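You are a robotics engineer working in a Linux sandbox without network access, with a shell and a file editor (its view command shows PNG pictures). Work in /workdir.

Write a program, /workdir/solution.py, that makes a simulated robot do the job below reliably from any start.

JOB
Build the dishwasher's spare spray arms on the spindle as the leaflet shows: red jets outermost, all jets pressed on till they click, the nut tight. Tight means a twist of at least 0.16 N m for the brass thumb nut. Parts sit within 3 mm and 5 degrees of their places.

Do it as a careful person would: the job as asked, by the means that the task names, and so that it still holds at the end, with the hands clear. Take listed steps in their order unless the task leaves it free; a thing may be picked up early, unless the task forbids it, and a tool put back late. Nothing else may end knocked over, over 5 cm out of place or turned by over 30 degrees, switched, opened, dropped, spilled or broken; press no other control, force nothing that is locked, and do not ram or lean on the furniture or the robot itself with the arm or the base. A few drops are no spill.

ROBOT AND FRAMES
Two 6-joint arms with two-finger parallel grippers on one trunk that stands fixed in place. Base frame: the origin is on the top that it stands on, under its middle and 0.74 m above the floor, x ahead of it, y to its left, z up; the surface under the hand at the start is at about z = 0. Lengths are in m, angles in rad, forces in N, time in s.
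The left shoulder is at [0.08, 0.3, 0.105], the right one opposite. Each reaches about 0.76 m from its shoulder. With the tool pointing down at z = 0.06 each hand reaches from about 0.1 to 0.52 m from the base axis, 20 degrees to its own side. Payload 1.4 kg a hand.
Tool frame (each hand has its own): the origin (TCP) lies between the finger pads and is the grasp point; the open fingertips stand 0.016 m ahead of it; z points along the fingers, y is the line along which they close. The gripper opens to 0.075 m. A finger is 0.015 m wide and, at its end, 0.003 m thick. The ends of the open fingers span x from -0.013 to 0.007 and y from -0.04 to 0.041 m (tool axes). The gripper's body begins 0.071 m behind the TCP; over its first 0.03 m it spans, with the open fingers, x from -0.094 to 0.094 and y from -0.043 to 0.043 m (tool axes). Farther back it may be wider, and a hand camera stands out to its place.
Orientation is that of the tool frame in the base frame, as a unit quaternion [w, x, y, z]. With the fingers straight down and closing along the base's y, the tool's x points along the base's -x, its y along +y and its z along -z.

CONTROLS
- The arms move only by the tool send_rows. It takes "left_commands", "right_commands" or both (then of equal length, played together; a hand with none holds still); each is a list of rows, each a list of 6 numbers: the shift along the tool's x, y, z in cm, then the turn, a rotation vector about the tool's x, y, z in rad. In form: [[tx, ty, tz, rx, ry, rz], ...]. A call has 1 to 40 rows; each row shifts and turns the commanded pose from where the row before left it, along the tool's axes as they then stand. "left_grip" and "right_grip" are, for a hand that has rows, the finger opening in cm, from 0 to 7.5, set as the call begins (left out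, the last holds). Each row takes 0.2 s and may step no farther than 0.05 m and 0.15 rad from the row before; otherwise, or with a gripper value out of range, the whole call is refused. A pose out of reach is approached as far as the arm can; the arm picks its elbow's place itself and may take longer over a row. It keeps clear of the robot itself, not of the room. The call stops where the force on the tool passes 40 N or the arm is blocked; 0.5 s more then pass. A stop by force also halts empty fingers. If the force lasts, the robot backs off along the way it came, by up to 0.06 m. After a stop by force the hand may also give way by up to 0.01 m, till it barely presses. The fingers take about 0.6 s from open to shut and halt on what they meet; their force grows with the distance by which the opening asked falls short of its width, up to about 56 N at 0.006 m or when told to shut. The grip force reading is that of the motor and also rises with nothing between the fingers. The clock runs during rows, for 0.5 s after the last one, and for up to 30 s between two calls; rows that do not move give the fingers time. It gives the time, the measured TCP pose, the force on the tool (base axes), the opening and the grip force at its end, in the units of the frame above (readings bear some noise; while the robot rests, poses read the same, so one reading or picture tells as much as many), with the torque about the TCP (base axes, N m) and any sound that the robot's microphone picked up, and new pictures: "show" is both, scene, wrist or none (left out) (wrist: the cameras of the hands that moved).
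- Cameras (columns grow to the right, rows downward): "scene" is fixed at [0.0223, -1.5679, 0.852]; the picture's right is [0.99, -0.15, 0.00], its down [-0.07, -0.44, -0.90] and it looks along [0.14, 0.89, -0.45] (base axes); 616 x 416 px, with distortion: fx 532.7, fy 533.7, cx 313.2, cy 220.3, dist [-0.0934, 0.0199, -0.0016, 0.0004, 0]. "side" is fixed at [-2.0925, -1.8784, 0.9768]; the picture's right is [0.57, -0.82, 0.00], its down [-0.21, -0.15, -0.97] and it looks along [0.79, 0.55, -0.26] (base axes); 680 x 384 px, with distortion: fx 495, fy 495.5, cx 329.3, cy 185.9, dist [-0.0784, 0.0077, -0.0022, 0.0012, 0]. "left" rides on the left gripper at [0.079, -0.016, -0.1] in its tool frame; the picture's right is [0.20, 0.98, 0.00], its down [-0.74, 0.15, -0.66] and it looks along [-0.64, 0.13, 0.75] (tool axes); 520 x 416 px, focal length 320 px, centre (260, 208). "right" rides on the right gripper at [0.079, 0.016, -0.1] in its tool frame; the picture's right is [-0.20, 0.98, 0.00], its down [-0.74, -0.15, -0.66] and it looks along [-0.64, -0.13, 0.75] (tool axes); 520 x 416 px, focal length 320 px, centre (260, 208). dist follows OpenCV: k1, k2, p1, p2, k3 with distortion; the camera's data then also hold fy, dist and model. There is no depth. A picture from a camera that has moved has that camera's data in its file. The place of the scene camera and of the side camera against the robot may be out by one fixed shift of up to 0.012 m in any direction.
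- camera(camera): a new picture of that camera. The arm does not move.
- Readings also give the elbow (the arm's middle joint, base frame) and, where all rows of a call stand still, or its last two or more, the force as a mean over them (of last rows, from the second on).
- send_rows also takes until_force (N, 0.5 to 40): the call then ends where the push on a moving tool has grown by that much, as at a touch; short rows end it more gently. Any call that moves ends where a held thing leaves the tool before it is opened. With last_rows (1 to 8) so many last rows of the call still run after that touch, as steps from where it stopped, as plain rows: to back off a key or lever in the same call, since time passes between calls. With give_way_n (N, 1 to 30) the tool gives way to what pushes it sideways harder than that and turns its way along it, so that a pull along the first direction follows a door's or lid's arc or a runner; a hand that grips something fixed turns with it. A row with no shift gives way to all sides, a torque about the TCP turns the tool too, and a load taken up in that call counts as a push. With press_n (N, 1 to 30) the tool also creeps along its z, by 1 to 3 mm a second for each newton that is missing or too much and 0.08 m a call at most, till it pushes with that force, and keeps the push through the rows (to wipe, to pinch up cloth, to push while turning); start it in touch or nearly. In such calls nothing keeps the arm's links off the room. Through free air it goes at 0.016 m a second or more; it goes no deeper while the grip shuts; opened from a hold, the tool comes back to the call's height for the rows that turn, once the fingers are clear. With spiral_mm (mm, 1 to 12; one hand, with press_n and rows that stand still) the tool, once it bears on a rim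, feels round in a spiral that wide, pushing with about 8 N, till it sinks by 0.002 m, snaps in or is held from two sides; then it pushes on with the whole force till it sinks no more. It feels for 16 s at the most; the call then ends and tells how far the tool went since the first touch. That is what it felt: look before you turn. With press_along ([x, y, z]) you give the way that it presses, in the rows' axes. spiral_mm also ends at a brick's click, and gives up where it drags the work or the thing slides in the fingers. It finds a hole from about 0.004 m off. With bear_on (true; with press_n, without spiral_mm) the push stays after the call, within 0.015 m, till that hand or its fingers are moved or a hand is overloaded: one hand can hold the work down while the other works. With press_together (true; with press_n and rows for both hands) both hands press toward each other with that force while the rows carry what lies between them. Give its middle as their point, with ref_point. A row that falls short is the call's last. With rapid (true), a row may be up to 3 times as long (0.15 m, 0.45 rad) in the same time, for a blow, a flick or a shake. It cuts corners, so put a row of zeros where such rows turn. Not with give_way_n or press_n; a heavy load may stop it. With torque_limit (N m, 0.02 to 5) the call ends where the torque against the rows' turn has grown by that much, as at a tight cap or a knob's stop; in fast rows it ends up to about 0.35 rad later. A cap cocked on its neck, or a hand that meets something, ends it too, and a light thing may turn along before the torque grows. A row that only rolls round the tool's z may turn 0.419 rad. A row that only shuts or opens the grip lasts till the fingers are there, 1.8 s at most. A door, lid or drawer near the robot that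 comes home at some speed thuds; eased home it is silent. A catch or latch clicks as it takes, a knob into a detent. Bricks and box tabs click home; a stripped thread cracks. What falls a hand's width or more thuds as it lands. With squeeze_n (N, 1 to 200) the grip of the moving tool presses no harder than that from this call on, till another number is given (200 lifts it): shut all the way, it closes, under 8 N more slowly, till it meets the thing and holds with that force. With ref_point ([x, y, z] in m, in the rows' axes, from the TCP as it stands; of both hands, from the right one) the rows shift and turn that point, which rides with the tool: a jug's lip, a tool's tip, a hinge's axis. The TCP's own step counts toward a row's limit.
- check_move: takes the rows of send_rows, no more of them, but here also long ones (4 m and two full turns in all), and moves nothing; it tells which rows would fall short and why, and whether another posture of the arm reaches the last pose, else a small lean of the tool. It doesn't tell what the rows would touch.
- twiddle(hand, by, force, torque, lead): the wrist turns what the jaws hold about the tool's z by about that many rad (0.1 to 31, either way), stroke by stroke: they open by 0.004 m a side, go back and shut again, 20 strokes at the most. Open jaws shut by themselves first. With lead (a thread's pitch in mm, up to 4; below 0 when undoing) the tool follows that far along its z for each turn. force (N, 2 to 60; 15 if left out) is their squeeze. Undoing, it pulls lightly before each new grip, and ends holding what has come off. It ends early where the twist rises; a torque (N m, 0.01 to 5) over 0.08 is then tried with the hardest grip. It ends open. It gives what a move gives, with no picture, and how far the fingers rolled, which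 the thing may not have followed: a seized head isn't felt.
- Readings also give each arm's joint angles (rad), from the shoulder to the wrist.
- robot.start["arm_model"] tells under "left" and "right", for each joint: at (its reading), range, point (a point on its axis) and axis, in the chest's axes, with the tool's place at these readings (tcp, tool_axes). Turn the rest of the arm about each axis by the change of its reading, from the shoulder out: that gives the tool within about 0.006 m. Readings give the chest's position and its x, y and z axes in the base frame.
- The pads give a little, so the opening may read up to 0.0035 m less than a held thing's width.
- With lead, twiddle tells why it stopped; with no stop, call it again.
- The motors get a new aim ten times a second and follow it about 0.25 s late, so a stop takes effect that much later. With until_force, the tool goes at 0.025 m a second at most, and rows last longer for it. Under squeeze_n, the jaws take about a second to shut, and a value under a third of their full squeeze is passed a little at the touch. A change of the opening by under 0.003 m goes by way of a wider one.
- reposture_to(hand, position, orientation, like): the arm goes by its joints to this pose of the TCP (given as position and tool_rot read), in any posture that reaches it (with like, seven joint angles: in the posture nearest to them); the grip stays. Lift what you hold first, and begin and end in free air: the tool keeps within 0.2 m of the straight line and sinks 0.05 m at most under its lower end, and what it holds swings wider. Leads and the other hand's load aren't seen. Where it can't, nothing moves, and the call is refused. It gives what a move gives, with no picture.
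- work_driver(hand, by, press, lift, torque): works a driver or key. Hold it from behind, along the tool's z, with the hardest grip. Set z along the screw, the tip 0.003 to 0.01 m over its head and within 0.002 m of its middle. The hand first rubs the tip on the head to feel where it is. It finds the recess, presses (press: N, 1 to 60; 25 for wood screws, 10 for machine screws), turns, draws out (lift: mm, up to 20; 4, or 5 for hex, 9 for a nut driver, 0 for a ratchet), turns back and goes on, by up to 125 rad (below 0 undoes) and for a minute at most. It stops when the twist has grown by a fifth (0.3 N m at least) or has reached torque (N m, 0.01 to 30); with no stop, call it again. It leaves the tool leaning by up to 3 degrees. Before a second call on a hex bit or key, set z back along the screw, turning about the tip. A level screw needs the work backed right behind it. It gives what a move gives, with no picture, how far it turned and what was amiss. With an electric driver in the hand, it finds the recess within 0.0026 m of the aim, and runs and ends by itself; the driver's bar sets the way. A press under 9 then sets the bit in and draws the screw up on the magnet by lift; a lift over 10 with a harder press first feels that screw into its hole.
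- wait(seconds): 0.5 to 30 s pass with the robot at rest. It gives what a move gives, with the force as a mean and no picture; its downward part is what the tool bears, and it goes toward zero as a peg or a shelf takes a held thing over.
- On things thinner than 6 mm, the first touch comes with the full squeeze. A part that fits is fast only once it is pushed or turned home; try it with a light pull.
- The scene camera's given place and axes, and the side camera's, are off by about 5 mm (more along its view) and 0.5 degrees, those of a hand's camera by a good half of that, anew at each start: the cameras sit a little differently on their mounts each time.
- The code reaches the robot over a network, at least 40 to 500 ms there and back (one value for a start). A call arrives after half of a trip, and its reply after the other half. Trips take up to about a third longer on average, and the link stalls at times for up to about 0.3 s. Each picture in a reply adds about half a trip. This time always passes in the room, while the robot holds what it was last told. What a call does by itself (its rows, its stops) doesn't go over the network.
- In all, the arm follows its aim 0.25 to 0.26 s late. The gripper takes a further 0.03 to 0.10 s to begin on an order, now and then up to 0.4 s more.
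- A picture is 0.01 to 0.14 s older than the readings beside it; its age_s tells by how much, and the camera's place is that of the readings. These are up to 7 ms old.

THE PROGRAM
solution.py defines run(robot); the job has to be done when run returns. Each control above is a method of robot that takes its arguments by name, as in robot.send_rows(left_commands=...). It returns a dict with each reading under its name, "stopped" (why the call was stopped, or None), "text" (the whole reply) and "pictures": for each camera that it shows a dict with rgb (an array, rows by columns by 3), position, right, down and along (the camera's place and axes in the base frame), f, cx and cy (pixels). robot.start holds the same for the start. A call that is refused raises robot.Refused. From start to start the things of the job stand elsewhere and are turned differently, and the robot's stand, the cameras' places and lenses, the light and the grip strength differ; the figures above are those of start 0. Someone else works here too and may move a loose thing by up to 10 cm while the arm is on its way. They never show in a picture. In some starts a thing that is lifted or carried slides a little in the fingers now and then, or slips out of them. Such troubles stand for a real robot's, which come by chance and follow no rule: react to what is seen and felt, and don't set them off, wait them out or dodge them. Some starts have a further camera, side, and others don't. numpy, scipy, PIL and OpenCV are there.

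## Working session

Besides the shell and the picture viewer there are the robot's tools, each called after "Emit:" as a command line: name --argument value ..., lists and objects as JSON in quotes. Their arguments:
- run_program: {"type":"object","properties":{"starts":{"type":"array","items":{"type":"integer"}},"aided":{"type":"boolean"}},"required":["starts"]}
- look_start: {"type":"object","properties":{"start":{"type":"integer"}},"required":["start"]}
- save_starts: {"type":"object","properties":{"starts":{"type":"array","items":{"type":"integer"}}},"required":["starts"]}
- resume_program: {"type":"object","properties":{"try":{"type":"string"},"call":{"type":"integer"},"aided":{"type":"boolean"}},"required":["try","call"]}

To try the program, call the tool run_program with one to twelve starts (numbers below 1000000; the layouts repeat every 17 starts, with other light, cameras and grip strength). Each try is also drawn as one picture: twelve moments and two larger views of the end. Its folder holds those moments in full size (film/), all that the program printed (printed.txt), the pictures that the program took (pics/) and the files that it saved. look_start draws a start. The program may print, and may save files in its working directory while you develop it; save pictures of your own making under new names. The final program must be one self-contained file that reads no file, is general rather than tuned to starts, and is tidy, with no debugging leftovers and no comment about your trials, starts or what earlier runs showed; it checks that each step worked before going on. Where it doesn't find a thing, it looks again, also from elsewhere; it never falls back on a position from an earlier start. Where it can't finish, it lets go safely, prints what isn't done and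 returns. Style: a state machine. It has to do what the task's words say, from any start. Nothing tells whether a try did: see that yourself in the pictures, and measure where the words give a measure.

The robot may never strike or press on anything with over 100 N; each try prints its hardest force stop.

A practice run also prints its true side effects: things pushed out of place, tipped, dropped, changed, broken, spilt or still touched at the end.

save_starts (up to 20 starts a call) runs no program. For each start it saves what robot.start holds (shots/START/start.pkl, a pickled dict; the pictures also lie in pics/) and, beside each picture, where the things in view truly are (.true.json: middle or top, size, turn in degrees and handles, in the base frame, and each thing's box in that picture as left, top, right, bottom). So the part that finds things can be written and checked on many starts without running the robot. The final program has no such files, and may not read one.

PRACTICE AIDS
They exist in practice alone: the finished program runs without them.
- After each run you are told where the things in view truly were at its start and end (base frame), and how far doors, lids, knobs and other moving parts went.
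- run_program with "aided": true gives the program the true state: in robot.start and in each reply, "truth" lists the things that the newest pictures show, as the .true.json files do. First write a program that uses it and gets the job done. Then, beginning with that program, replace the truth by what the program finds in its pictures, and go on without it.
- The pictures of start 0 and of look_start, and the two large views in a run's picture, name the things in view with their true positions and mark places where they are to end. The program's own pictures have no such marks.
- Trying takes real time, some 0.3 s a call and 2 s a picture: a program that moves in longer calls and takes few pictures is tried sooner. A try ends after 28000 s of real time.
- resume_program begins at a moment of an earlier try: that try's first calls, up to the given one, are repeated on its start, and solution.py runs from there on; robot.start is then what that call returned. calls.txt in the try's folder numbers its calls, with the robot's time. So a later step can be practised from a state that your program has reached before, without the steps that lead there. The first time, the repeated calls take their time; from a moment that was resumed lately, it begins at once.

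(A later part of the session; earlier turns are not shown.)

Emit:
run_program --starts '[33,32,48,63,44,36,38,39,40,47,49,50]' --aided true

```text
start 33: the program ran to its end; ended at 3256 s after 1052 calls; force stops 0; side effects: none; picture: runs/029_start33/film.png
truly, at the start (base frame, m): slide ring middle [0.455, 0.02, 0.008], turned -131.0 degrees; wide wash arm middle [0.161, 0.242, 0.013], turned 97.0 degrees; spacer bush middle [0.337, -0.216, 0.011], turned -140.0 degrees; thin rinse arm middle [0.183, -0.151, 0.01], turned -87.0 degrees; brass thumb nut middle [0.284, -0.035, 0.011], turned 156.0 degrees; wash jet middle [0.419, 0.23, 0.011], turned -150.0 degrees; wash jet middle [0.442, 0.079, 0.011], turned 38.0 degrees; wash jet middle [0.278, 0.103, 0.011], turned 6.0 degrees; drive jet middle [0.434, -0.042, 0.011], turned 73.0 degrees; rinse jet middle [0.478, -0.166, 0.011], turned 170.0 degrees; rinse jet middle [0.307, -0.11, 0.011], turned 103.0 degrees; rinse jet middle [0.387, -0.051, 0.011], turned 19.0 degrees; rack tag middle [0.474, 0.453, 0.02], turned -90.0 degrees; push pin middle [0.409, 0.485, 0.024], turned -90.0 degrees; rack tag middle [0.474, 0.495, 0.02], turned -90.0 degrees; top rail middle [0.369, 0.543, 0.009], turned 0.0 degrees
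truly, at the end (base frame, m): slide ring middle [0.389, 0.04, 0.034], turned -179.0 degrees; wide wash arm middle [0.389, 0.04, 0.051], turned -90.0 degrees; spacer bush middle [0.389, 0.04, 0.072], turned -126.0 degrees; thin rinse arm middle [0.389, 0.04, 0.09], turned 0.0 degrees; brass thumb nut middle [0.389, 0.04, 0.107], turned -142.0 degrees; wash jet middle [0.389, -0.015, 0.064], turned 158.0 degrees; wash jet middle [0.389, 0.133, 0.064], turned -99.0 degrees; wash jet middle [0.39, -0.053, 0.064], turned 39.0 degrees; wash jet middle [0.389, 0.095, 0.064], turned 22.0 degrees; drive jet middle [0.389, 0.171, 0.064], turned -145.0 degrees; drive jet middle [0.39, -0.091, 0.064], turned -167.0 degrees; rinse jet middle [0.501, 0.04, 0.101], turned -12.0 degrees; rinse jet middle [0.451, 0.04, 0.101], turned 159.0 degrees; face gasket middle [0.179, -0.575, 0.014], turned -90.0 degrees; spray face middle [0.269, -0.57, 0.008], turned -90.0 degrees; top rail middle [0.369, 0.543, 0.009], turned 0.0 degrees
the slide ring doesn't slide down
the fingers didn't get the wide wash arm
the fingers didn't get the wide wash arm
the fingers didn't get the wide wash arm
the fingers didn't get the wide wash arm
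the fingers didn't get the wide wash arm
the fingers didn't get the wide wash arm
the fingers didn't get the wide wash arm
the fingers didn't get the wide wash arm
the fingers didn't get the wide wash arm
the fingers didn't get the wide wash arm
the fingers didn't get the wide wash arm
the fingers didn't get the wide wash arm
the fingers didn't get the wide wash arm
stopped: a pose was out of reach
the spacer bush doesn't slide down
the yellow rinse jet didn't click
the yellow rinse jet didn't click
stopped: stopped in row 20 (left hand): the held thing left the tool; the commanded pose is now the measured one
done
clock 3256.3 cpu 211 calls 1052

start 32: the program ran to its end; ended at 1169 s after 419 calls; force stops 0; side effects: none; picture: runs/029_start32/film.png
truly, at the start (base frame, m): slide ring middle [0.378, 0.195, 0.008], turned 144.0 degrees; wide wash arm middle [0.177, 0.202, 0.016], turned -77.0 degrees; spacer bush middle [0.209, 0.01, 0.011], turned 6.0 degrees; thin rinse arm middle [0.127, -0.134, 0.012], turned -21.0 degrees; brass thumb nut middle [0.388, -0.244, 0.011], turned -33.0 degrees; wash jet middle [0.374, 0.386, 0.011], turned -14.0 degrees; wash jet middle [0.489, 0.337, 0.008], turned -23.0 degrees; drive jet middle [0.377, 0.25, 0.011], turned -115.0 degrees; drive jet middle [0.356, 0.432, 0.011], turned 11.0 degrees; rack tag middle [0.424, 0.503, 0.02], turned -90.0 degrees; rubber bumper middle [0.319, -0.525, 0.016], turned -90.0 degrees; spray arm set leaflet middle [0.586, 0.09, 0.133], turned -90.0 degrees; spray face middle [0.219, -0.52, 0.008], turned -90.0 degrees; top rail middle [0.319, 0.593, 0.009], turned 0.0 degrees; face gasket middle [0.129, -0.525, 0.014], turned -90.0 degrees; top rail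 middle [0.319, 0.645, 0.009], turned 0.0 degrees
truly, at the end (base frame, m): wide wash arm middle [0.339, 0.09, 0.051], turned -91.0 degrees; spacer bush middle [0.339, 0.09, 0.072], turned 28.0 degrees; thin rinse arm middle [0.339, 0.09, 0.09], turned 0.0 degrees; brass thumb nut middle [0.388, -0.244, 0.011], turned -33.0 degrees; rinse jet middle [0.451, 0.089, 0.101], turned -46.0 degrees; spray face middle [0.219, -0.52, 0.008], turned -90.0 degrees; face gasket middle [0.129, -0.525, 0.014], turned -90.0 degrees; rubber bumper middle [0.319, -0.525, 0.016], turned -90.0 degrees; top rail middle [0.319, 0.593, 0.009], turned 0.0 degrees; top rail middle [0.319, 0.645, 0.009], turned 0.0 degrees; shot glass rack middle [0.319, 0.82, 0.033], turned -90.0 degrees; spray valve leaflet middle [0.508, -0.725, 0.133], turned -90.0 degrees; squeeze lever middle [0.354, -0.853, 0.009], turned -90.0 degrees
the red drive jet isn't where it was
can't go on: no hand can get at the yellow rinse jet
not done: yellow rinse jet, brass thumb nut, tightening the nut
clock 1169.2 cpu 103 calls 419

start 48: the program ran to its end; ended at 1787 s after 599 calls; force stops 0; side effects: none; picture: runs/029_start48/film.png
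truly, at the start (base frame, m): slide ring middle [0.418, -0.002, 0.008], turned 135.0 degrees; wide wash arm middle [0.236, 0.106, 0.016], turned 2.0 degrees; spacer bush middle [0.151, -0.15, 0.008], turned 16.0 degrees; thin rinse arm middle [0.367, -0.121, 0.013], turned -176.0 degrees; brass thumb nut middle [0.334, -0.218, 0.011], turned -57.0 degrees; wash jet middle [0.356, 0.012, 0.011], turned 21.0 degrees; wash jet middle [0.23, -0.182, 0.011], turned -24.0 degrees; wash jet middle [0.197, 0.208, 0.008], turned 173.0 degrees; wash jet middle [0.423, 0.227, 0.011], turned 139.0 degrees; drive jet middle [0.272, 0.194, 0.011], turned 169.0 degrees; drive jet middle [0.314, 0.028, 0.011], turned -82.0 degrees; rinse jet middle [0.547, -0.295, 0.008], turned 107.0 degrees; rinse jet middle [0.264, -0.252, 0.011], turned -45.0 degrees; rinse jet middle [0.504, -0.205, 0.011], turned 104.0 degrees; rinse jet middle [0.504, -0.43, 0.008], turned 103.0 degrees; push pin middle [0.409, 0.385, 0.024], turned -90.0 degrees
truly, at the end (base frame, m): wide wash arm middle [0.389, -0.06, 0.051], turned 90.0 degrees; spacer bush middle [0.389, -0.06, 0.072], turned 24.0 degrees; thin rinse arm middle [0.389, -0.06, 0.09], turned -179.0 degrees; brass thumb nut middle [0.389, -0.06, 0.107], turned -4.0 degrees; wash jet middle [0.389, -0.005, 0.064], turned 33.0 degrees; wash jet middle [0.389, -0.153, 0.064], turned 69.0 degrees; wash jet middle [0.389, -0.115, 0.064], turned 176.0 degrees; wash jet middle [0.389, 0.033, 0.064], turned 57.0 degrees; drive jet middle [0.388, 0.071, 0.064], turned 106.0 degrees; drive jet middle [0.389, -0.191, 0.064], turned -42.0 degrees; rinse jet middle [0.501, -0.059, 0.101], turned 76.0 degrees; rinse jet middle [0.277, -0.062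, 0.101], turned -50.0 degrees; rinse jet middle [0.451, -0.059, 0.101], turned 66.0 degrees; rinse jet middle [0.327, -0.061, 0.101], turned 117.0 degrees; push pin middle [0.259, 0.385, 0.024], turned -90.0 degrees; push pin middle [0.309, 0.385, 0.024], turned -90.0 degrees
the fingers didn't get the blue wash jet
the thread didn't take the nut
done
clock 1786.4 cpu 110 calls 599

start 63: the program ran to its end; ended at 2366 s after 773 calls; force stops 0; side effects: none; picture: runs/029_start63/film.png
truly, at the start (base frame, m): slide ring middle [0.377, 0.481, 0.008], turned 108.0 degrees; wide wash arm middle [0.165, 0.165, 0.013], turned -83.0 degrees; spacer bush middle [0.498, -0.026, 0.011], turned -81.0 degrees; thin rinse arm middle [0.438, -0.054, 0.013], turned 88.0 degrees; brass thumb nut middle [0.337, 0.215, 0.011], turned 66.0 degrees; wash jet middle [0.387, 0.263, 0.011], turned -7.0 degrees; wash jet middle [0.322, 0.162, 0.011], turned 134.0 degrees; wash jet middle [0.368, 0.06, 0.011], turned -118.0 degrees; wash jet middle [0.424, 0.368, 0.011], turned -4.0 degrees; drive jet middle [0.484, 0.32, 0.011], turned 166.0 degrees; rinse jet middle [0.29, -0.011, 0.011], turned 67.0 degrees; rinse jet middle [0.346, -0.029, 0.011], turned 136.0 degrees; rinse jet middle [0.459, 0.174, 0.011], turned -114.0 degrees; rinse jet middle [0.514, 0.033, 0.011], turned -106.0 degrees; rubber bumper middle [0.369, -0.475, 0.016], turned -90.0 degrees; spray face middle [0.269, -0.47, 0.008], turned -90.0 degrees
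truly, at the end (base frame, m): slide ring middle [0.389, 0.14, 0.034], turned 153.0 degrees; wide wash arm middle [0.172, 0.27, 0.013], turned -82.0 degrees; spacer bush middle [0.498, -0.026, 0.011], turned -81.0 degrees; thin rinse arm middle [0.438, -0.054, 0.013], turned 88.0 degrees; brass thumb nut middle [0.337, 0.215, 0.011], turned 66.0 degrees; wash jet middle [0.263, 0.093, 0.011], turned -66.0 degrees; wash jet middle [0.322, 0.162, 0.011], turned 134.0 degrees; wash jet middle [0.237, -0.107, 0.011], turned -96.0 degrees; wash jet middle [0.424, 0.368, 0.011], turned -4.0 degrees; rinse jet middle [0.29, -0.011, 0.011], turned 67.0 degrees; rinse jet middle [0.346, -0.029, 0.011], turned 136.0 degrees; rinse jet middle [0.514, 0.033, 0.011], turned -106.0 degrees; face gasket middle [0.179, -0.475, 0.014], turned -90.0 degrees; spray face middle [0.269, -0.47, 0.008], turned -90.0 degrees; rubber bumper middle [0.369, -0.475, 0.016], turned -90.0 degrees; top rail middle [0.369, 0.643, 0.009], turned 0.0 degrees
the wide wash arm isn't where it was
the wide wash arm isn't where it was
the fingers didn't get the wide wash arm
the fingers didn't get the wide wash arm
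the fingers didn't get the wide wash arm
the fingers didn't get the wide wash arm
the fingers didn't get the wide wash arm
the fingers didn't get the wide wash arm
the fingers didn't get the wide wash arm
the fingers didn't get the wide wash arm
the fingers didn't get the wide wash arm
stopped: a pose was out of reach
the fingers didn't get the wide wash arm
the fingers didn't get the wide wash arm
stopped: a pose was out of reach
the fingers didn't get the wide wash arm
stopped: a pose was out of reach
the fingers didn't get the wide wash arm
stopped: a pose was out of reach
stopped: a pose was out of reach
the fingers didn't get the wide wash arm
the fingers didn't get the wide wash arm
stopped: a pose was out of reach
the fingers didn't get the wide wash arm
the fingers didn't get the wide wash arm
the fingers didn't get the wide wash arm
the fingers didn't get the wide wash arm
the fingers didn't get the wide wash arm
the fingers didn't get the wide wash arm
the fingers didn't get the wide wash arm
the fingers didn't get the wide wash arm
the fingers didn't get the wide wash arm
the fingers didn't get the wide wash arm
the fingers didn't get the wide wash arm
the fingers didn't get the wide wash arm
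the fingers didn't get the wide wash arm
the fingers didn't get the wide wash arm
the fingers didn't get the wide wash arm
can't go on: too many tries at the wide wash arm
not done: wide wash arm, blue wash jet, red drive jet, spacer bush, thin rinse arm, yellow rinse jet, brass thumb nut, tightening the nut
clock 2366.4 cpu 273 calls 773

start 44: the program ran to its end; ended at 2054 s after 674 calls; force stops 0; side effects: none; picture: runs/029_start44/film.png
truly, at the start (base frame, m): slide ring middle [0.388, 0.088, 0.008], turned 34.0 degrees; wide wash arm middle [0.185, 0.033, 0.015], turned 127.0 degrees; spacer bush middle [0.455, -0.157, 0.011], turned 171.0 degrees; thin rinse arm middle [0.253, -0.25, 0.013], turned -170.0 degrees; brass thumb nut middle [0.329, -0.502, 0.011], turned -18.0 degrees; wash jet middle [0.469, -0.024, 0.011], turned -90.0 degrees; wash jet middle [0.504, -0.253, 0.011], turned -161.0 degrees; wash jet middle [0.368, -0.044, 0.011], turned -120.0 degrees; drive jet middle [0.42, -0.231, 0.011], turned 155.0 degrees; drive jet middle [0.488, 0.163, 0.011], turned -93.0 degrees; rinse jet middle [0.331, -0.182, 0.011], turned 120.0 degrees; rinse jet middle [0.44, -0.301, 0.011], turned -178.0 degrees; rinse jet middle [0.273, -0.485, 0.011], turned 9.0 degrees; rinse jet middle [0.399, -0.492, 0.011], turned -155.0 degrees; push pin middle [0.409, 0.285, 0.024], turned -90.0 degrees; push pin middle [0.359, 0.285, 0.024], turned -90.0 degrees
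truly, at the end (base frame, m): slide ring middle [0.389, -0.16, 0.034], turned -1.0 degrees; wide wash arm middle [0.389, -0.16, 0.051], turned 90.0 degrees; spacer bush middle [0.389, -0.16, 0.072], turned -149.0 degrees; thin rinse arm middle [0.389, -0.16, 0.09], turned -179.0 degrees; brass thumb nut middle [0.389, -0.16, 0.107], turned 78.0 degrees; wash jet middle [0.389, -0.067, 0.064], turned -178.0 degrees; wash jet middle [0.389, -0.215, 0.064], turned -137.0 degrees; wash jet middle [0.389, -0.105, 0.064], turned -145.0 degrees; wash jet middle [0.389, -0.253, 0.064], turned -87.0 degrees; drive jet middle [0.389, -0.291, 0.064], turned -66.0 degrees; drive jet middle [0.389, -0.029, 0.064], turned 170.0 degrees; rinse jet middle [0.501, -0.159, 0.101], turned 106.0 degrees; rinse jet middle [0.277, -0.161, 0.101], turned -169.0 degrees; rinse jet middle [0.451, -0.16, 0.101], turned 27.0 degrees; rinse jet middle [0.327, -0.161, 0.101], turned -146.0 degrees; push pin middle [0.259, 0.285, 0.024], turned -90.0 degrees
the blue wash jet isn't where it was
the yellow rinse jet didn't click
the thread didn't take the nut
done
clock 2054.0 cpu 122 calls 674

start 36: the program ran to its end; ended at 2016 s after 694 calls; force stops 0; side effects: none; picture: runs/029_start36/film.png
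truly, at the start (base frame, m): slide ring middle [0.374, 0.252, 0.008], turned -118.0 degrees; wide wash arm middle [0.445, 0.428, 0.016], turned 173.0 degrees; spacer bush middle [0.433, -0.227, 0.011], turned -17.0 degrees; thin rinse arm middle [0.201, -0.09, 0.012], turned 96.0 degrees; brass thumb nut middle [0.327, -0.233, 0.011], turned 11.0 degrees; wash jet middle [0.401, 0.196, 0.011], turned -42.0 degrees; wash jet middle [0.446, 0.109, 0.011], turned 113.0 degrees; drive jet middle [0.346, 0.196, 0.011], turned -116.0 degrees; drive jet middle [0.44, 0.152, 0.011], turned 49.0 degrees; rinse jet middle [0.477, 0.04, 0.011], turned -73.0 degrees; rinse jet middle [0.463, -0.269, 0.008], turned 4.0 degrees; rinse jet middle [0.512, 0.105, 0.011], turned 124.0 degrees; rack tag middle [0.474, 0.503, 0.02], turned -90.0 degrees; rubber bumper middle [0.369, -0.525, 0.016], turned -90.0 degrees; push pin middle [0.309, 0.535, 0.024], turned -90.0 degrees; rack tag middle [0.474, 0.545, 0.02], turned -90.0 degrees
truly, at the end (base frame, m): slide ring middle [0.389, 0.09, 0.034], turned -119.0 degrees; wide wash arm middle [0.39, 0.09, 0.051], turned 90.0 degrees; spacer bush middle [0.389, 0.09, 0.072], turned 56.0 degrees; thin rinse arm middle [0.389, 0.09, 0.09], turned 180.0 degrees; brass thumb nut middle [0.389, 0.09, 0.107], turned 93.0 degrees; wash jet middle [0.389, 0.145, 0.064], turned -99.0 degrees; wash jet middle [0.39, -0.003, 0.064], turned 25.0 degrees; wash jet middle [0.39, 0.035, 0.064], turned 25.0 degrees; wash jet middle [0.389, 0.183, 0.064], turned 0.0 degrees; drive jet middle [0.39, -0.041, 0.064], turned 169.0 degrees; drive jet middle [0.389, 0.221, 0.064], turned -50.0 degrees; rinse jet middle [0.327, 0.09, 0.101], turned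 -156.0 degrees; rinse jet middle [0.277, 0.09, 0.101], turned 11.0 degrees; rinse jet middle [0.501, 0.089, 0.101], turned 68.0 degrees; rinse jet middle [0.451, 0.089, 0.101], turned 165.0 degrees; face gasket middle [0.179, -0.525, 0.014], turned -90.0 degrees
the spacer bush doesn't slide down
the yellow rinse jet didn't click
done
clock 2015.8 cpu 130 calls 694

start 38: the program ran to its end; ended at 2401 s after 731 calls; force stops 0; side effects: none; picture: runs/029_start38/film.png
truly, at the start (base frame, m): slide ring middle [0.331, 0.377, 0.008], turned -8.0 degrees; wide wash arm middle [0.257, 0.211, 0.016], turned -89.0 degrees; spacer bush middle [0.281, -0.046, 0.011], turned -75.0 degrees; thin rinse arm middle [0.209, -0.202, 0.013], turned -179.0 degrees; brass thumb nut middle [0.424, -0.134, 0.011], turned -92.0 degrees; wash jet middle [0.376, 0.096, 0.011], turned 116.0 degrees; wash jet middle [0.346, -0.011, 0.011], turned -49.0 degrees; wash jet middle [0.304, 0.03, 0.011], turned 176.0 degrees; wash jet middle [0.415, 0.367, 0.011], turned 32.0 degrees; drive jet middle [0.417, 0.229, 0.011], turned -61.0 degrees; drive jet middle [0.448, -0.061, 0.011], turned 9.0 degrees; rinse jet middle [0.491, 0.052, 0.011], turned -12.0 degrees; rinse jet middle [0.336, -0.26, 0.011], turned 174.0 degrees; rinse jet middle [0.364, 0.146, 0.011], turned 63.0 degrees; rinse jet middle [0.38, -0.075, 0.011], turned 167.0 degrees; rack tag middle [0.474, 0.453, 0.02], turned -90.0 degrees
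truly, at the end (base frame, m): wide wash arm middle [0.389, 0.04, 0.051], turned -91.0 degrees; spacer bush middle [0.389, 0.04, 0.072], turned -120.0 degrees; thin rinse arm middle [0.389, 0.04, 0.09], turned -1.0 degrees; brass thumb nut middle [0.389, 0.04, 0.107], turned -145.0 degrees; rinse jet middle [0.277, 0.042, 0.101], turned 165.0 degrees; rinse jet middle [0.327, 0.041, 0.101], turned 136.0 degrees; rinse jet middle [0.501, 0.038, 0.101], turned -152.0 degrees; face gasket middle [0.179, -0.575, 0.014], turned -90.0 degrees; spray face middle [0.269, -0.57, 0.008], turned -90.0 degrees; top rail middle [0.369, 0.543, 0.009], turned 0.0 degrees; rubber bumper middle [0.369, -0.575, 0.016], turned -90.0 degrees; top rail middle [0.369, 0.595, 0.009], turned 0.0 degrees; rack tag middle [0.474, 0.453, 0.02], turned -90.0 degrees; rack tag middle [0.474, 0.495, 0.02], turned -90.0 degrees; shot glass rack middle [0.369, 0.77, 0.033], turned -90.0 degrees
the blue wash jet isn't where it was
the thin rinse arm has shifted in the fingers
done
clock 2400.8 cpu 134 calls 731

start 39: the program ran to its end; ended at 2059 s after 656 calls; force stops 0; side effects: none; picture: runs/029_start39/film.png
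truly, at the start (base frame, m): slide ring middle [0.215, 0.15, 0.008], turned 71.0 degrees; wide wash arm middle [0.335, 0.284, 0.016], turned -176.0 degrees; spacer bush middle [0.489, -0.037, 0.011], turned 107.0 degrees; thin rinse arm middle [0.23, -0.111, 0.013], turned -101.0 degrees; brass thumb nut middle [0.302, -0.294, 0.011], turned 164.0 degrees; wash jet middle [0.342, 0.085, 0.011], turned -20.0 degrees; wash jet middle [0.462, -0.195, 0.011], turned 81.0 degrees; wash jet middle [0.347, 0.136, 0.011], turned 1.0 degrees; wash jet middle [0.38, -0.005, 0.011], turned -73.0 degrees; drive jet middle [0.433, 0.088, 0.011], turned -47.0 degrees; drive jet middle [0.299, 0.064, 0.011], turned 124.0 degrees; rinse jet middle [0.34, -0.034, 0.011], turned -139.0 degrees; rinse jet middle [0.317, -0.426, 0.008], turned 29.0 degrees; push pin middle [0.409, 0.385, 0.024], turned -90.0 degrees; push pin middle [0.359, 0.385, 0.024], turned -90.0 degrees; rack tag middle [0.474, 0.353, 0.02], turned -90.0 degrees
truly, at the end (base frame, m): wide wash arm middle [0.389, -0.06, 0.051], turned 91.0 degrees; spacer bush middle [0.389, -0.06, 0.072], turned 61.0 degrees; thin rinse arm middle [0.389, -0.06, 0.09], turned -180.0 degrees; brass thumb nut middle [0.389, -0.06, 0.107], turned -170.0 degrees; wash jet middle [0.389, -0.005, 0.064], turned -95.0 degrees; wash jet middle [0.39, -0.115, 0.064], turned 172.0 degrees; wash jet middle [0.388, 0.033, 0.064], turned -19.0 degrees; wash jet middle [0.391, -0.153, 0.064], turned 47.0 degrees; drive jet middle [0.387, 0.071, 0.064], turned -178.0 degrees; drive jet middle [0.391, -0.191, 0.064], turned 137.0 degrees; rinse jet middle [0.451, -0.06, 0.101], turned -175.0 degrees; rinse jet middle [0.327, -0.06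, 0.101], turned 116.0 degrees; rinse jet middle [0.501, -0.059, 0.101], turned -40.0 degrees; rinse jet middle [0.277, -0.061, 0.101], turned 58.0 degrees; push pin middle [0.259, 0.385, 0.024], turned -90.0 degrees; push pin middle [0.309, 0.385, 0.024], turned -90.0 degrees
the yellow rinse jet isn't where it was
the wide wash arm doesn't slide down
the red drive jet isn't where it was
stopped: a pose was out of reach
done
clock 2058.8 cpu 128 calls 656

start 40: the program ran to its end; ended at 1776 s after 617 calls; force stops 0; side effects: none; picture: runs/029_start40/film.png
truly, at the start (base frame, m): slide ring middle [0.326, 0.078, 0.008], turned -149.0 degrees; wide wash arm middle [0.256, -0.036, 0.016], turned 87.0 degrees; spacer bush middle [0.506, -0.249, 0.011], turned -103.0 degrees; thin rinse arm middle [0.17, -0.495, 0.012], turned -111.0 degrees; brass thumb nut middle [0.55, -0.564, 0.008], turned 133.0 degrees; wash jet middle [0.157, -0.196, 0.008], turned -81.0 degrees; wash jet middle [0.291, -0.296, 0.011], turned 83.0 degrees; drive jet middle [0.429, -0.005, 0.011], turned -167.0 degrees; drive jet middle [0.455, -0.219, 0.011], turned 115.0 degrees; rinse jet middle [0.287, -0.382, 0.011], turned -40.0 degrees; rinse jet middle [0.428, -0.593, 0.011], turned 28.0 degrees; rinse jet middle [0.406, -0.505, 0.011], turned 45.0 degrees; rinse jet middle [0.202, -0.334, 0.008], turned -85.0 degrees; top rail middle [0.369, 0.295, 0.009], turned 0.0 degrees; top rail middle [0.369, 0.243, 0.009], turned 0.0 degrees; push pin middle [0.409, 0.185, 0.024], turned -90.0 degrees
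truly, at the end (base frame, m): slide ring middle [0.389, -0.26, 0.034], turned 122.0 degrees; wide wash arm middle [0.389, -0.26, 0.051], turned 93.0 degrees; spacer bush middle [0.389, -0.26, 0.072], turned -60.0 degrees; thin rinse arm middle [0.389, -0.26, 0.09], turned 92.0 degrees; brass thumb nut middle [0.389, -0.26, 0.107], turned -159.0 degrees; wash jet middle [0.392, -0.315, 0.064], turned -175.0 degrees; wash jet middle [0.395, -0.353, 0.064], turned -169.0 degrees; wash jet middle [0.386, -0.205, 0.064], turned -124.0 degrees; wash jet middle [0.384, -0.167, 0.064], turned 105.0 degrees; drive jet middle [0.382, -0.13, 0.064], turned -108.0 degrees; drive jet middle [0.397, -0.391, 0.064], turned 21.0 degrees; rinse jet middle [0.385, -0.149, 0.101], turned 74.0 degrees; rinse jet middle [0.387, -0.198, 0.101], turned 159.0 degrees; rinse jet middle [0.393, -0.372, 0.101], turned 165.0 degrees; rinse jet middle [0.392, -0.322, 0.101], turned 56.0 degrees; shot glass rack middle [0.369, 0.47, 0.033], turned -90.0 degrees
the blue wash jet didn't click
done
clock 1776.1 cpu 96 calls 617

start 47: the program ran to its end; ended at 2185 s after 771 calls; force stops 0; side effects: none; picture: runs/029_start47/film.png
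truly, at the start (base frame, m): slide ring middle [0.367, 0.334, 0.008], turned 62.0 degrees; wide wash arm middle [0.13, 0.115, 0.015], turned 3.0 degrees; spacer bush middle [0.187, -0.23, 0.011], turned -31.0 degrees; thin rinse arm middle [0.152, -0.087, 0.013], turned 2.0 degrees; brass thumb nut middle [0.255, -0.023, 0.011], turned -176.0 degrees; wash jet middle [0.41, 0.087, 0.011], turned -128.0 degrees; wash jet middle [0.497, 0.27, 0.008], turned 132.0 degrees; wash jet middle [0.408, 0.268, 0.011], turned -126.0 degrees; drive jet middle [0.313, 0.053, 0.011], turned 101.0 degrees; rinse jet middle [0.371, -0.077, 0.011], turned 130.0 degrees; rinse jet middle [0.478, -0.274, 0.009], turned 28.0 degrees; rinse jet middle [0.314, -0.234, 0.011], turned 106.0 degrees; rinse jet middle [0.101, -0.137, 0.008], turned 109.0 degrees; rack tag middle [0.424, 0.403, 0.02], turned -90.0 degrees; push pin middle [0.359, 0.435, 0.024], turned -90.0 degrees; rack tag middle [0.424, 0.445, 0.02], turned -90.0 degrees
truly, at the end (base frame, m): slide ring middle [0.339, -0.01, 0.034], turned 4.0 degrees; wide wash arm middle [0.339, -0.01, 0.051], turned 91.0 degrees; spacer bush middle [0.339, -0.01, 0.072], turned 29.0 degrees; thin rinse arm middle [0.339, -0.01, 0.09], turned 0.0 degrees; brass thumb nut middle [0.339, -0.01, 0.107], turned 28.0 degrees; wash jet middle [0.339, -0.065, 0.064], turned 160.0 degrees; wash jet middle [0.338, 0.083, 0.064], turned -24.0 degrees; wash jet middle [0.338, 0.045, 0.064], turned -12.0 degrees; wash jet middle [0.34, -0.103, 0.064], turned 166.0 degrees; drive jet middle [0.34, -0.141, 0.064], turned 92.0 degrees; drive jet middle [0.337, 0.121, 0.064], turned -3.0 degrees; rinse jet middle [0.227, -0.009, 0.101],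 turned 155.0 degrees; rinse jet middle [0.451, -0.011, 0.101], turned 45.0 degrees; rinse jet middle [0.401, -0.01, 0.101], turned 111.0 degrees; rinse jet middle [0.277, -0.01, 0.101], turned 56.0 degrees; top rail middle [0.319, 0.493, 0.009], turned 0.0 degrees
the blue wash jet isn't where it was
the blue wash jet didn't click
the blue wash jet didn't click
the yellow rinse jet didn't click
the yellow rinse jet didn't click
done
clock 2184.8 cpu 128 calls 771

start 49: the program ran to its end; ended at 1935 s after 598 calls; force stops 0; side effects: none; picture: runs/029_start49/film.png
truly, at the start (base frame, m): slide ring middle [0.378, 0.195, 0.008], turned 144.0 degrees; wide wash arm middle [0.177, 0.202, 0.016], turned -77.0 degrees; spacer bush middle [0.209, 0.01, 0.011], turned 6.0 degrees; thin rinse arm middle [0.127, -0.134, 0.012], turned -21.0 degrees; brass thumb nut middle [0.388, -0.244, 0.011], turned -33.0 degrees; wash jet middle [0.374, 0.386, 0.011], turned -14.0 degrees; wash jet middle [0.489, 0.337, 0.008], turned -23.0 degrees; drive jet middle [0.377, 0.25, 0.011], turned -115.0 degrees; drive jet middle [0.356, 0.432, 0.011], turned 11.0 degrees; rinse jet middle [0.627, -0.166, 0.008], turned -77.0 degrees; rack tag middle [0.424, 0.503, 0.02], turned -90.0 degrees; rubber bumper middle [0.319, -0.525, 0.016], turned -90.0 degrees; spray arm set leaflet middle [0.586, 0.09, 0.133], turned -90.0 degrees; spray face middle [0.219, -0.52, 0.008], turned -90.0 degrees; top rail middle [0.319, 0.593, 0.009], turned 0.0 degrees; face gasket middle [0.129, -0.525, 0.014], turned -90.0 degrees
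truly, at the end (base frame, m): wide wash arm middle [0.339, 0.09, 0.051], turned -90.0 degrees; thin rinse arm middle [0.339, 0.09, 0.09], turned 1.0 degrees; brass thumb nut middle [0.339, 0.09, 0.107], turned 64.0 degrees; wash jet middle [0.339, 0.035, 0.064], turned -60.0 degrees; wash jet middle [0.339, -0.003, 0.064], turned -40.0 degrees; drive jet middle [0.339, -0.041, 0.064], turned -101.0 degrees; rinse jet middle [0.401, 0.091, 0.101], turned -81.0 degrees; spray face middle [0.219, -0.52, 0.008], turned -90.0 degrees; face gasket middle [0.129, -0.525, 0.014], turned -90.0 degrees; rubber bumper middle [0.319, -0.525, 0.016], turned -90.0 degrees; top rail middle [0.319, 0.593, 0.009], turned 0.0 degrees; top rail middle [0.319, 0.645, 0.009], turned 0.0 degrees; rack tag middle [0.424, 0.503, 0.02], turned -90.0 degrees; shot glass rack middle [0.319, 0.82, 0.033], turned -90.0 degrees; spray valve leaflet middle [0.508, -0.725, 0.133], turned -90.0 degrees; squeeze lever middle [0.354, -0.853, 0.009], turned -90.0 degrees
the red drive jet isn't where it was
the thread didn't take the nut
done
clock 1935.3 cpu 112 calls 598

start 50: the program ran to its end; ended at 2487 s after 850 calls; force stops 0; side effects: none; picture: runs/029_start50/film.png
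truly, at the start (base frame, m): slide ring middle [0.455, 0.02, 0.008], turned -131.0 degrees; wide wash arm middle [0.161, 0.242, 0.013], turned 97.0 degrees; spacer bush middle [0.337, -0.216, 0.011], turned -140.0 degrees; thin rinse arm middle [0.183, -0.151, 0.01], turned -87.0 degrees; brass thumb nut middle [0.284, -0.035, 0.011], turned 156.0 degrees; wash jet middle [0.419, 0.23, 0.011], turned -150.0 degrees; wash jet middle [0.442, 0.079, 0.011], turned 38.0 degrees; wash jet middle [0.278, 0.103, 0.011], turned 6.0 degrees; wash jet middle [0.237, 0.276, 0.011], turned 150.0 degrees; drive jet middle [0.281, 0.191, 0.011], turned -130.0 degrees; drive jet middle [0.434, -0.042, 0.011], turned 73.0 degrees; rinse jet middle [0.328, -0.032, 0.011], turned 2.0 degrees; rinse jet middle [0.478, -0.166, 0.011], turned 170.0 degrees; rinse jet middle [0.307, -0.11, 0.011], turned 103.0 degrees; rinse jet middle [0.387, -0.051, 0.011], turned 19.0 degrees; rack tag middle [0.474, 0.453, 0.02], turned -90.0 degrees
truly, at the end (base frame, m): slide ring middle [0.389, 0.04, 0.034], turned -177.0 degrees; wide wash arm middle [0.389, 0.04, 0.051], turned -90.0 degrees; spacer bush middle [0.389, 0.04, 0.072], turned -132.0 degrees; thin rinse arm middle [0.389, 0.04, 0.09], turned 0.0 degrees; brass thumb nut middle [0.389, 0.04, 0.107], turned -128.0 degrees; wash jet middle [0.389, 0.095, 0.064], turned 79.0 degrees; wash jet middle [0.388, 0.133, 0.064], turned -90.0 degrees; wash jet middle [0.39, -0.053, 0.064], turned 38.0 degrees; wash jet middle [0.389, -0.015, 0.064], turned 18.0 degrees; drive jet middle [0.388, 0.171, 0.064], turned -144.0 degrees; drive jet middle [0.39, -0.091, 0.064], turned 165.0 degrees; rinse jet middle [0.451, 0.04, 0.101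], turned 3.0 degrees; rinse jet middle [0.277, 0.039, 0.101], turned -174.0 degrees; rinse jet middle [0.501, 0.04, 0.101], turned 142.0 degrees; rinse jet middle [0.327, 0.039, 0.101], turned 119.0 degrees; push pin middle [0.259, 0.485, 0.024], turned -90.0 degrees
the fingers didn't get the wide wash arm
the fingers didn't get the wide wash arm
the fingers didn't get the wide wash arm
the fingers didn't get the wide wash arm
the fingers didn't get the wide wash arm
the fingers didn't get the wide wash arm
the fingers didn't get the wide wash arm
the fingers didn't get the wide wash arm
the fingers didn't get the wide wash arm
the fingers didn't get the wide wash arm
the fingers didn't get the wide wash arm
the fingers didn't get the wide wash arm
the fingers didn't get the wide wash arm
the red drive jet isn't where it was
done
clock 2486.7 cpu 196 calls 850
```

```bash
cd /workdir && cp -r src bak/src_029 && grep -n "THREAD\|TURN\|turn\|arms \[(\|INSPECT\|plan" runs/029_start40/log.txt | sed 's/spindle.*arms/arms/; s/new.*//' | cut -c1-170 | tail -75
```

```text
3:   plan slide ring right cost 0.9 tilt 0.45 open 48 at [326.3  78.4  12. ] yaw 90 -> [ 390.4 -260.1   29. ] 
17:#95 t=208 cpu=37 THREAD
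26:   plan wide wash arm right cost 0.4 tilt 0.15 open 58 at [256.6 -36.1  29. ] yaw 87 -> [ 390.4 -259.8   38. ] 
40:#119 t=289 cpu=49 THREAD
46:      look #129 arms [('wide', 89.0, [(91.0, 0)])] 
48:   plan blue wash jet right cost 0.6 tilt 0.00 open 32 at [  98.5 -113.    15. ] yaw 60 -> [ 389.8 -315.3   56. ] 
59:      look #143 arms [('wide', 92.1, [(91.0, 0)])] 
67:      look #172 arms [('wide', 92.3, [(91.0, 0)])] 
73:      look #182 arms [('wide', 95.8, [(95.0, 0)])] 
75:   plan blue wash jet right cost 0.7 tilt 0.15 open 32 at [ 292.9 -296.2   18.1] yaw 300 -> [ 385.4 -204.8   56. ] 
86:      look #196 arms [('wide', 93.5, [(95.0, 0)])] 
92:      look #212 arms [('wide', 89.6, [(90.0, 0)])] 
94:   plan blue wash jet right cost 1.2 tilt 0.00 open 32 at [ 158.7 -197.1   15. ] yaw 0 -> [ 390.7 -352.5   56. ] 
105:      look #225 arms [('wide', 90.4, [(90.0, 0)])] 
111:      look #240 arms [('wide', 92.2, [(91.0, 0)])] 
113:   plan blue wash jet left cost 1.7 tilt 0.60 open 32 at [540.8  53.1  15.1] yaw 352 -> [ 387.6 -166.6   56. ] 
124:      look #259 arms [('wide', 91.9, [(91.0, 0)])] 
130:      look #268 arms [('wide', 89.4, [(90.0, 0)])] 
132:   plan red drive jet right cost 0.6 tilt 0.30 open 32 at [429.7  -4.8  18.2] yaw 37 -> [ 392.7 -128.4   56. ] 
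143:      look #286 arms [('wide', 89.9, [(90.0, 0)])] 
149:      look #295 arms [('wide', 88.5, [(88.0, 0)])] 
151:   plan red drive jet right cost 0.7 tilt 0.15 open 32 at [ 457.5 -218.6   17.9] yaw 7 -> [ 388.  -390.4   56. ] 
162:      look #309 arms [('wide', 88.9, [(88.0, 0)])] 
168:      look #319 arms [('wide', 88.4, [(88.0, 0)])] 
170:   plan spacer bush right cost 1.1 tilt 0.45 open 39 at [ 508.  -248.2   18.9] yaw 308 -> [ 391.3 -259.5   64. ] 
181:      look #336 arms [('wide', 87.4, [(88.0, 0)])] 
184:#336 t=894 cpu=71 THREAD
192:   plan thin rinse arm right cost 0.4 tilt 0.15 open 46 at [ 173.9 -496.4   19.6] yaw 250 -> [ 391.3 -259.5   80. ] 
203:      look #360 arms [('wide', 87.5, [(88.0, 0)])] 
206:#360 t=970 cpu=73 THREAD
212:      look #368 arms [('thin', 0.9, [(1.0, 0)]), ('wide', 87.9, [(88.0, 0)])] 
214:   plan yellow rinse jet right cost 0.7 tilt 0.15 open 28 at [ 409.1 -504.9   18.1] yaw 330 -> [ 279.2 -261.4   92. ] 
225:      look #382 arms [('thin', 1.2, [(1.0, 0)]), ('wide', 87.9, [(88.0, 0)])] 
231:      look #392 arms [('thin', 1.4, [(1.0, 0)]), ('wide', 88.0, [(88.0, 0)])] 
233:   plan yellow rinse jet right cost 0.7 tilt 0.30 open 28 at [ 432.1 -592.2   18. ] yaw 322 -> [ 452.2 -258.    92. ] 
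244:      look #407 arms [('thin', 1.7, [(1.0, 0)])] 
250:      look #416 arms [('thin', 1.0, [(1.0, 0)])] 
252:   plan yellow rinse jet right cost 0.8 tilt 0.45 open 28 at [ 290.1 -381.7   18.1] yaw 338 -> [ 503.2 -257.5   92. ] 
263:      look #431 arms [('thin', 0.7, [(1.0, 0)])] 
269:      look #441 arms [('thin', -0.7, [(0.0, 0)])] 
271:   plan yellow rinse jet right cost 1.2 tilt 0.15 open 28 at [ 204.6 -335.1   15.1] yaw 308 -> [ 330.3 -258.8   92. ] 
274:      look #445 arms [('wide', 89.4, [(88.0, 0)])] 
282:      look #454 arms [('thin', 0.6, [(0.0, 0)]), ('wide', 87.9, [(88.0, 0)])] 
288:      look #460 arms [('thin', 0.2, [(0.0, 0)]), ('wide', 88.1, [(88.0, 0)])] 
290:   plan brass thumb nut right cost 0.9 tilt 0.60 open 45 at [ 554.8 -563.4   14.9] yaw 338 -> [ 391.2 -259.5  100. ] 
301:      look #478 arms [('thin', 0.8, [(0.0, 0)]), ('wide', 88.0, [(88.0, 0)])] 
336:      look #553 arms [('wide', 79.6, [(85.0, 0)])] 
338:#553 t=1592 cpu=88 INSPECT
339:#553 t=1592 cpu=88 TURN_ARM
341:      look #557 arms [('wide', 78.9, [(85.0, 0)])] 
344:      look #565 arms [('wide', 92.6, [(94.0, 0)])] 
346:#565 t=1628 cpu=89 INSPECT
347:#565 t=1628 cpu=89 TURN_ARM
349:      look #570 arms [('wide', 90.9, [(94.0, 0)])] 
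352:      look #578 arms [('wide', 92.1, [(93.0, 0)])] 
354:#578 t=1665 cpu=91 INSPECT
355:#578 t=1665 cpu=91 TURN_ARM
357:      look #583 arms [('wide', 89.8, [(93.0, 0)])] 
360:      look #591 arms [('wide', 92.1, [(92.0, 0)])] 
362:#591 t=1701 cpu=92 INSPECT
363:#591 t=1701 cpu=92 TURN_ARM
365:      look #596 arms [('wide', 89.4, [(92.0, 0)])] 
368:      look #604 arms [('wide', 93.3, [(93.0, 0)])] 
370:#604 t=1737 cpu=94 INSPECT
371:      look #608 arms [('wide', 94.7, [(93.0, 0)])] 
372:      look #611 arms [('wide', 92.4, [(93.0, 0)])] 
373:      look #615 arms [('wide', 95.4, [(93.0, 0)])] 
```

```bash
cd /workdir && grep -v "settle" runs/029_start50/log.txt | sed 's/spindle.*arms/arms/' | cut -c1-170 | sed -n 20,75p; grep -n "settle" runs/029_start50/log.txt | sed -n 18,30p
```

```text
    true-believed [-1.1 -0.8  0.4] tilt 0 yaw 19.0
#111 t=254 cpu=53 GRASP
      held #116 shift [-0.5  0.2 -0.5] foot [ 0.3  0.2 20.6] w 12.3 true-believed [-1.6 -0.6  0.8] tilt 0 yaw 21.0
#116 t=269 cpu=53 CARRY
      look #121 arms [] new []
      held #121 shift [-0.   0.1 -0. ] foot [ 0.3  0.3 20.6] w 12.3 true-believed [-2.  -1.5  0.4] tilt 1 yaw 36.0
#121 t=278 cpu=54 PUT_DOWN
      look #125 arms [] new [('yellow rinse jet', array([ 242.1, -104.8,   18. ]))]
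#125 t=289 cpu=54 CHOOSE
   plan wide wash arm right cost 5.1 tilt 0.80 open 58 at [162.2 245.4  26. ] yaw 97 -> [240.6  70.1   3. ] aside
#125 t=289 cpu=62 FETCH
      look #130 arms [] new []
    true-believed [-1.4 -3.5  0.1] tilt 0 yaw 97.0
#130 t=310 cpu=62 GRASP
!!! the fingers didn't get the wide wash arm
      look #139 arms [] new [('wide wash arm', array([163.2, 244.7,  26. ]))]
#139 t=338 cpu=63 CHOOSE
   plan wide wash arm right cost 5.0 tilt 0.80 open 58 at [163.2 244.7  26. ] yaw 98 -> [240.6  70.1   3. ] aside
#139 t=338 cpu=67 FETCH
      look #144 arms [] new []
    true-believed [-1.2 -2.8  0. ] tilt 0 yaw 98.0
#144 t=356 cpu=67 GRASP
!!! the fingers didn't get the wide wash arm
      look #151 arms [] new [('wide wash arm', array([164.5, 244.5,  26. ]))]
#151 t=377 cpu=68 CHOOSE
   plan wide wash arm right cost 4.9 tilt 0.72 open 58 at [164.5 244.5  26. ] yaw 98 -> [240.6  70.1   3. ] aside
#151 t=377 cpu=71 FETCH
      look #156 arms [] new []
    true-believed [-1.4 -1.6 -0. ] tilt 0 yaw 98.0
#156 t=394 cpu=71 GRASP
!!! the fingers didn't get the wide wash arm
      look #162 arms [] new [('wide wash arm', array([164.7, 245.7,  26. ]))]
#162 t=412 cpu=72 CHOOSE
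   plan wide wash arm right cost 5.0 tilt 0.80 open 58 at [164.7 245.7  26. ] yaw 99 -> [240.6  70.1   3. ] aside
#162 t=412 cpu=75 FETCH
      look #167 arms [] new []
    true-believed [-1.3 -2.7  0. ] tilt 0 yaw 98.0
#167 t=430 cpu=76 GRASP
!!! the fingers didn't get the wide wash arm
      look #174 arms [] new [('wide wash arm', array([166. , 245.6,  26. ]))]
#174 t=451 cpu=76 CHOOSE
   plan wide wash arm right cost 4.8 tilt 0.72 open 58 at [166.  245.6  26. ] yaw 99 -> [240.6  70.1   3. ] aside
#174 t=451 cpu=80 FETCH
      look #179 arms [] new []
    true-believed [-1.  -2.6 -0. ] tilt 0 yaw 99.0
#179 t=468 cpu=80 GRASP
!!! the fingers didn't get the wide wash arm
      look #188 arms [] new []
#188 t=497 cpu=81 CHOOSE
#188 t=497 cpu=81 SEARCH
      look #195 arms [] new [('wide wash arm', array([165.5, 245.7,  26. ]))]
#195 t=516 cpu=82 CHOOSE
   plan wide wash arm right cost 4.9 tilt 0.72 open 58 at [165.5 245.7  26. ] yaw 99 -> [240.6  70.1   3. ] aside
#195 t=516 cpu=86 FETCH
      look #203 arms [] new []
    true-believed [-0.9 -1.7 -0.1] tilt 0 yaw 99.0
59:      settle #146 z 43 miss [ 0.2 -0.1 -1.1] sag [ -6.   6.   0.  -5. -11.  -3.]
60:      settle #147 z 23 miss [-0.3 -0.5 -0.3] sag [ -6.   6.  -1.  -6. -11.  -2.]
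66:      settle #155 z 64 miss [-0.  -1.4  0.9] sag [ 0.  6. -2. -6.  3. -0.]
70:      settle #157 z 44 miss [ 1.3 -1.   1.2] sag [ 3.  8. -3. -7.  4. -0.]
71:      settle #158 z 24 miss [ 0.3 -0.4 -0.4] sag [ 3.  9. -5. -5.  4.  0.]
77:      settle #166 z 63 miss [-1.5  0.2  0.1] sag [-3.  5. -0. -6. -4.  2.]
81:      settle #168 z 43 miss [0.8 0.2 0.2] sag [-3.  5. -0. -6. -7.  2.]
82:      settle #170 z 23 miss [ 0.5 -0.4 -0.5] sag [-2.  8. -1. -7. -7. -1.]
88:      settle #178 z 64 miss [-0.5 -0.1  1.4] sag [ 0.  5.  2. -7.  1. -1.]
92:      settle #180 z 44 miss [-0.5 -0.  -1.7] sag [-0.  4. -2. -1.  1. -3.]
93:      settle #184 z 24 miss [ 0.9 -0.4 -1.2] sag [ 1. -5. -0. -3. -1. -0.]
102:      settle #202 z 64 miss [ 0.   0.1 -0.6] sag [-3.  2.  2. -4. -6. -2.]
106:      settle #204 z 44 miss [-0.5 -0.6  0.9] sag [-4.  5.  0. -4. -6. -3.]
```

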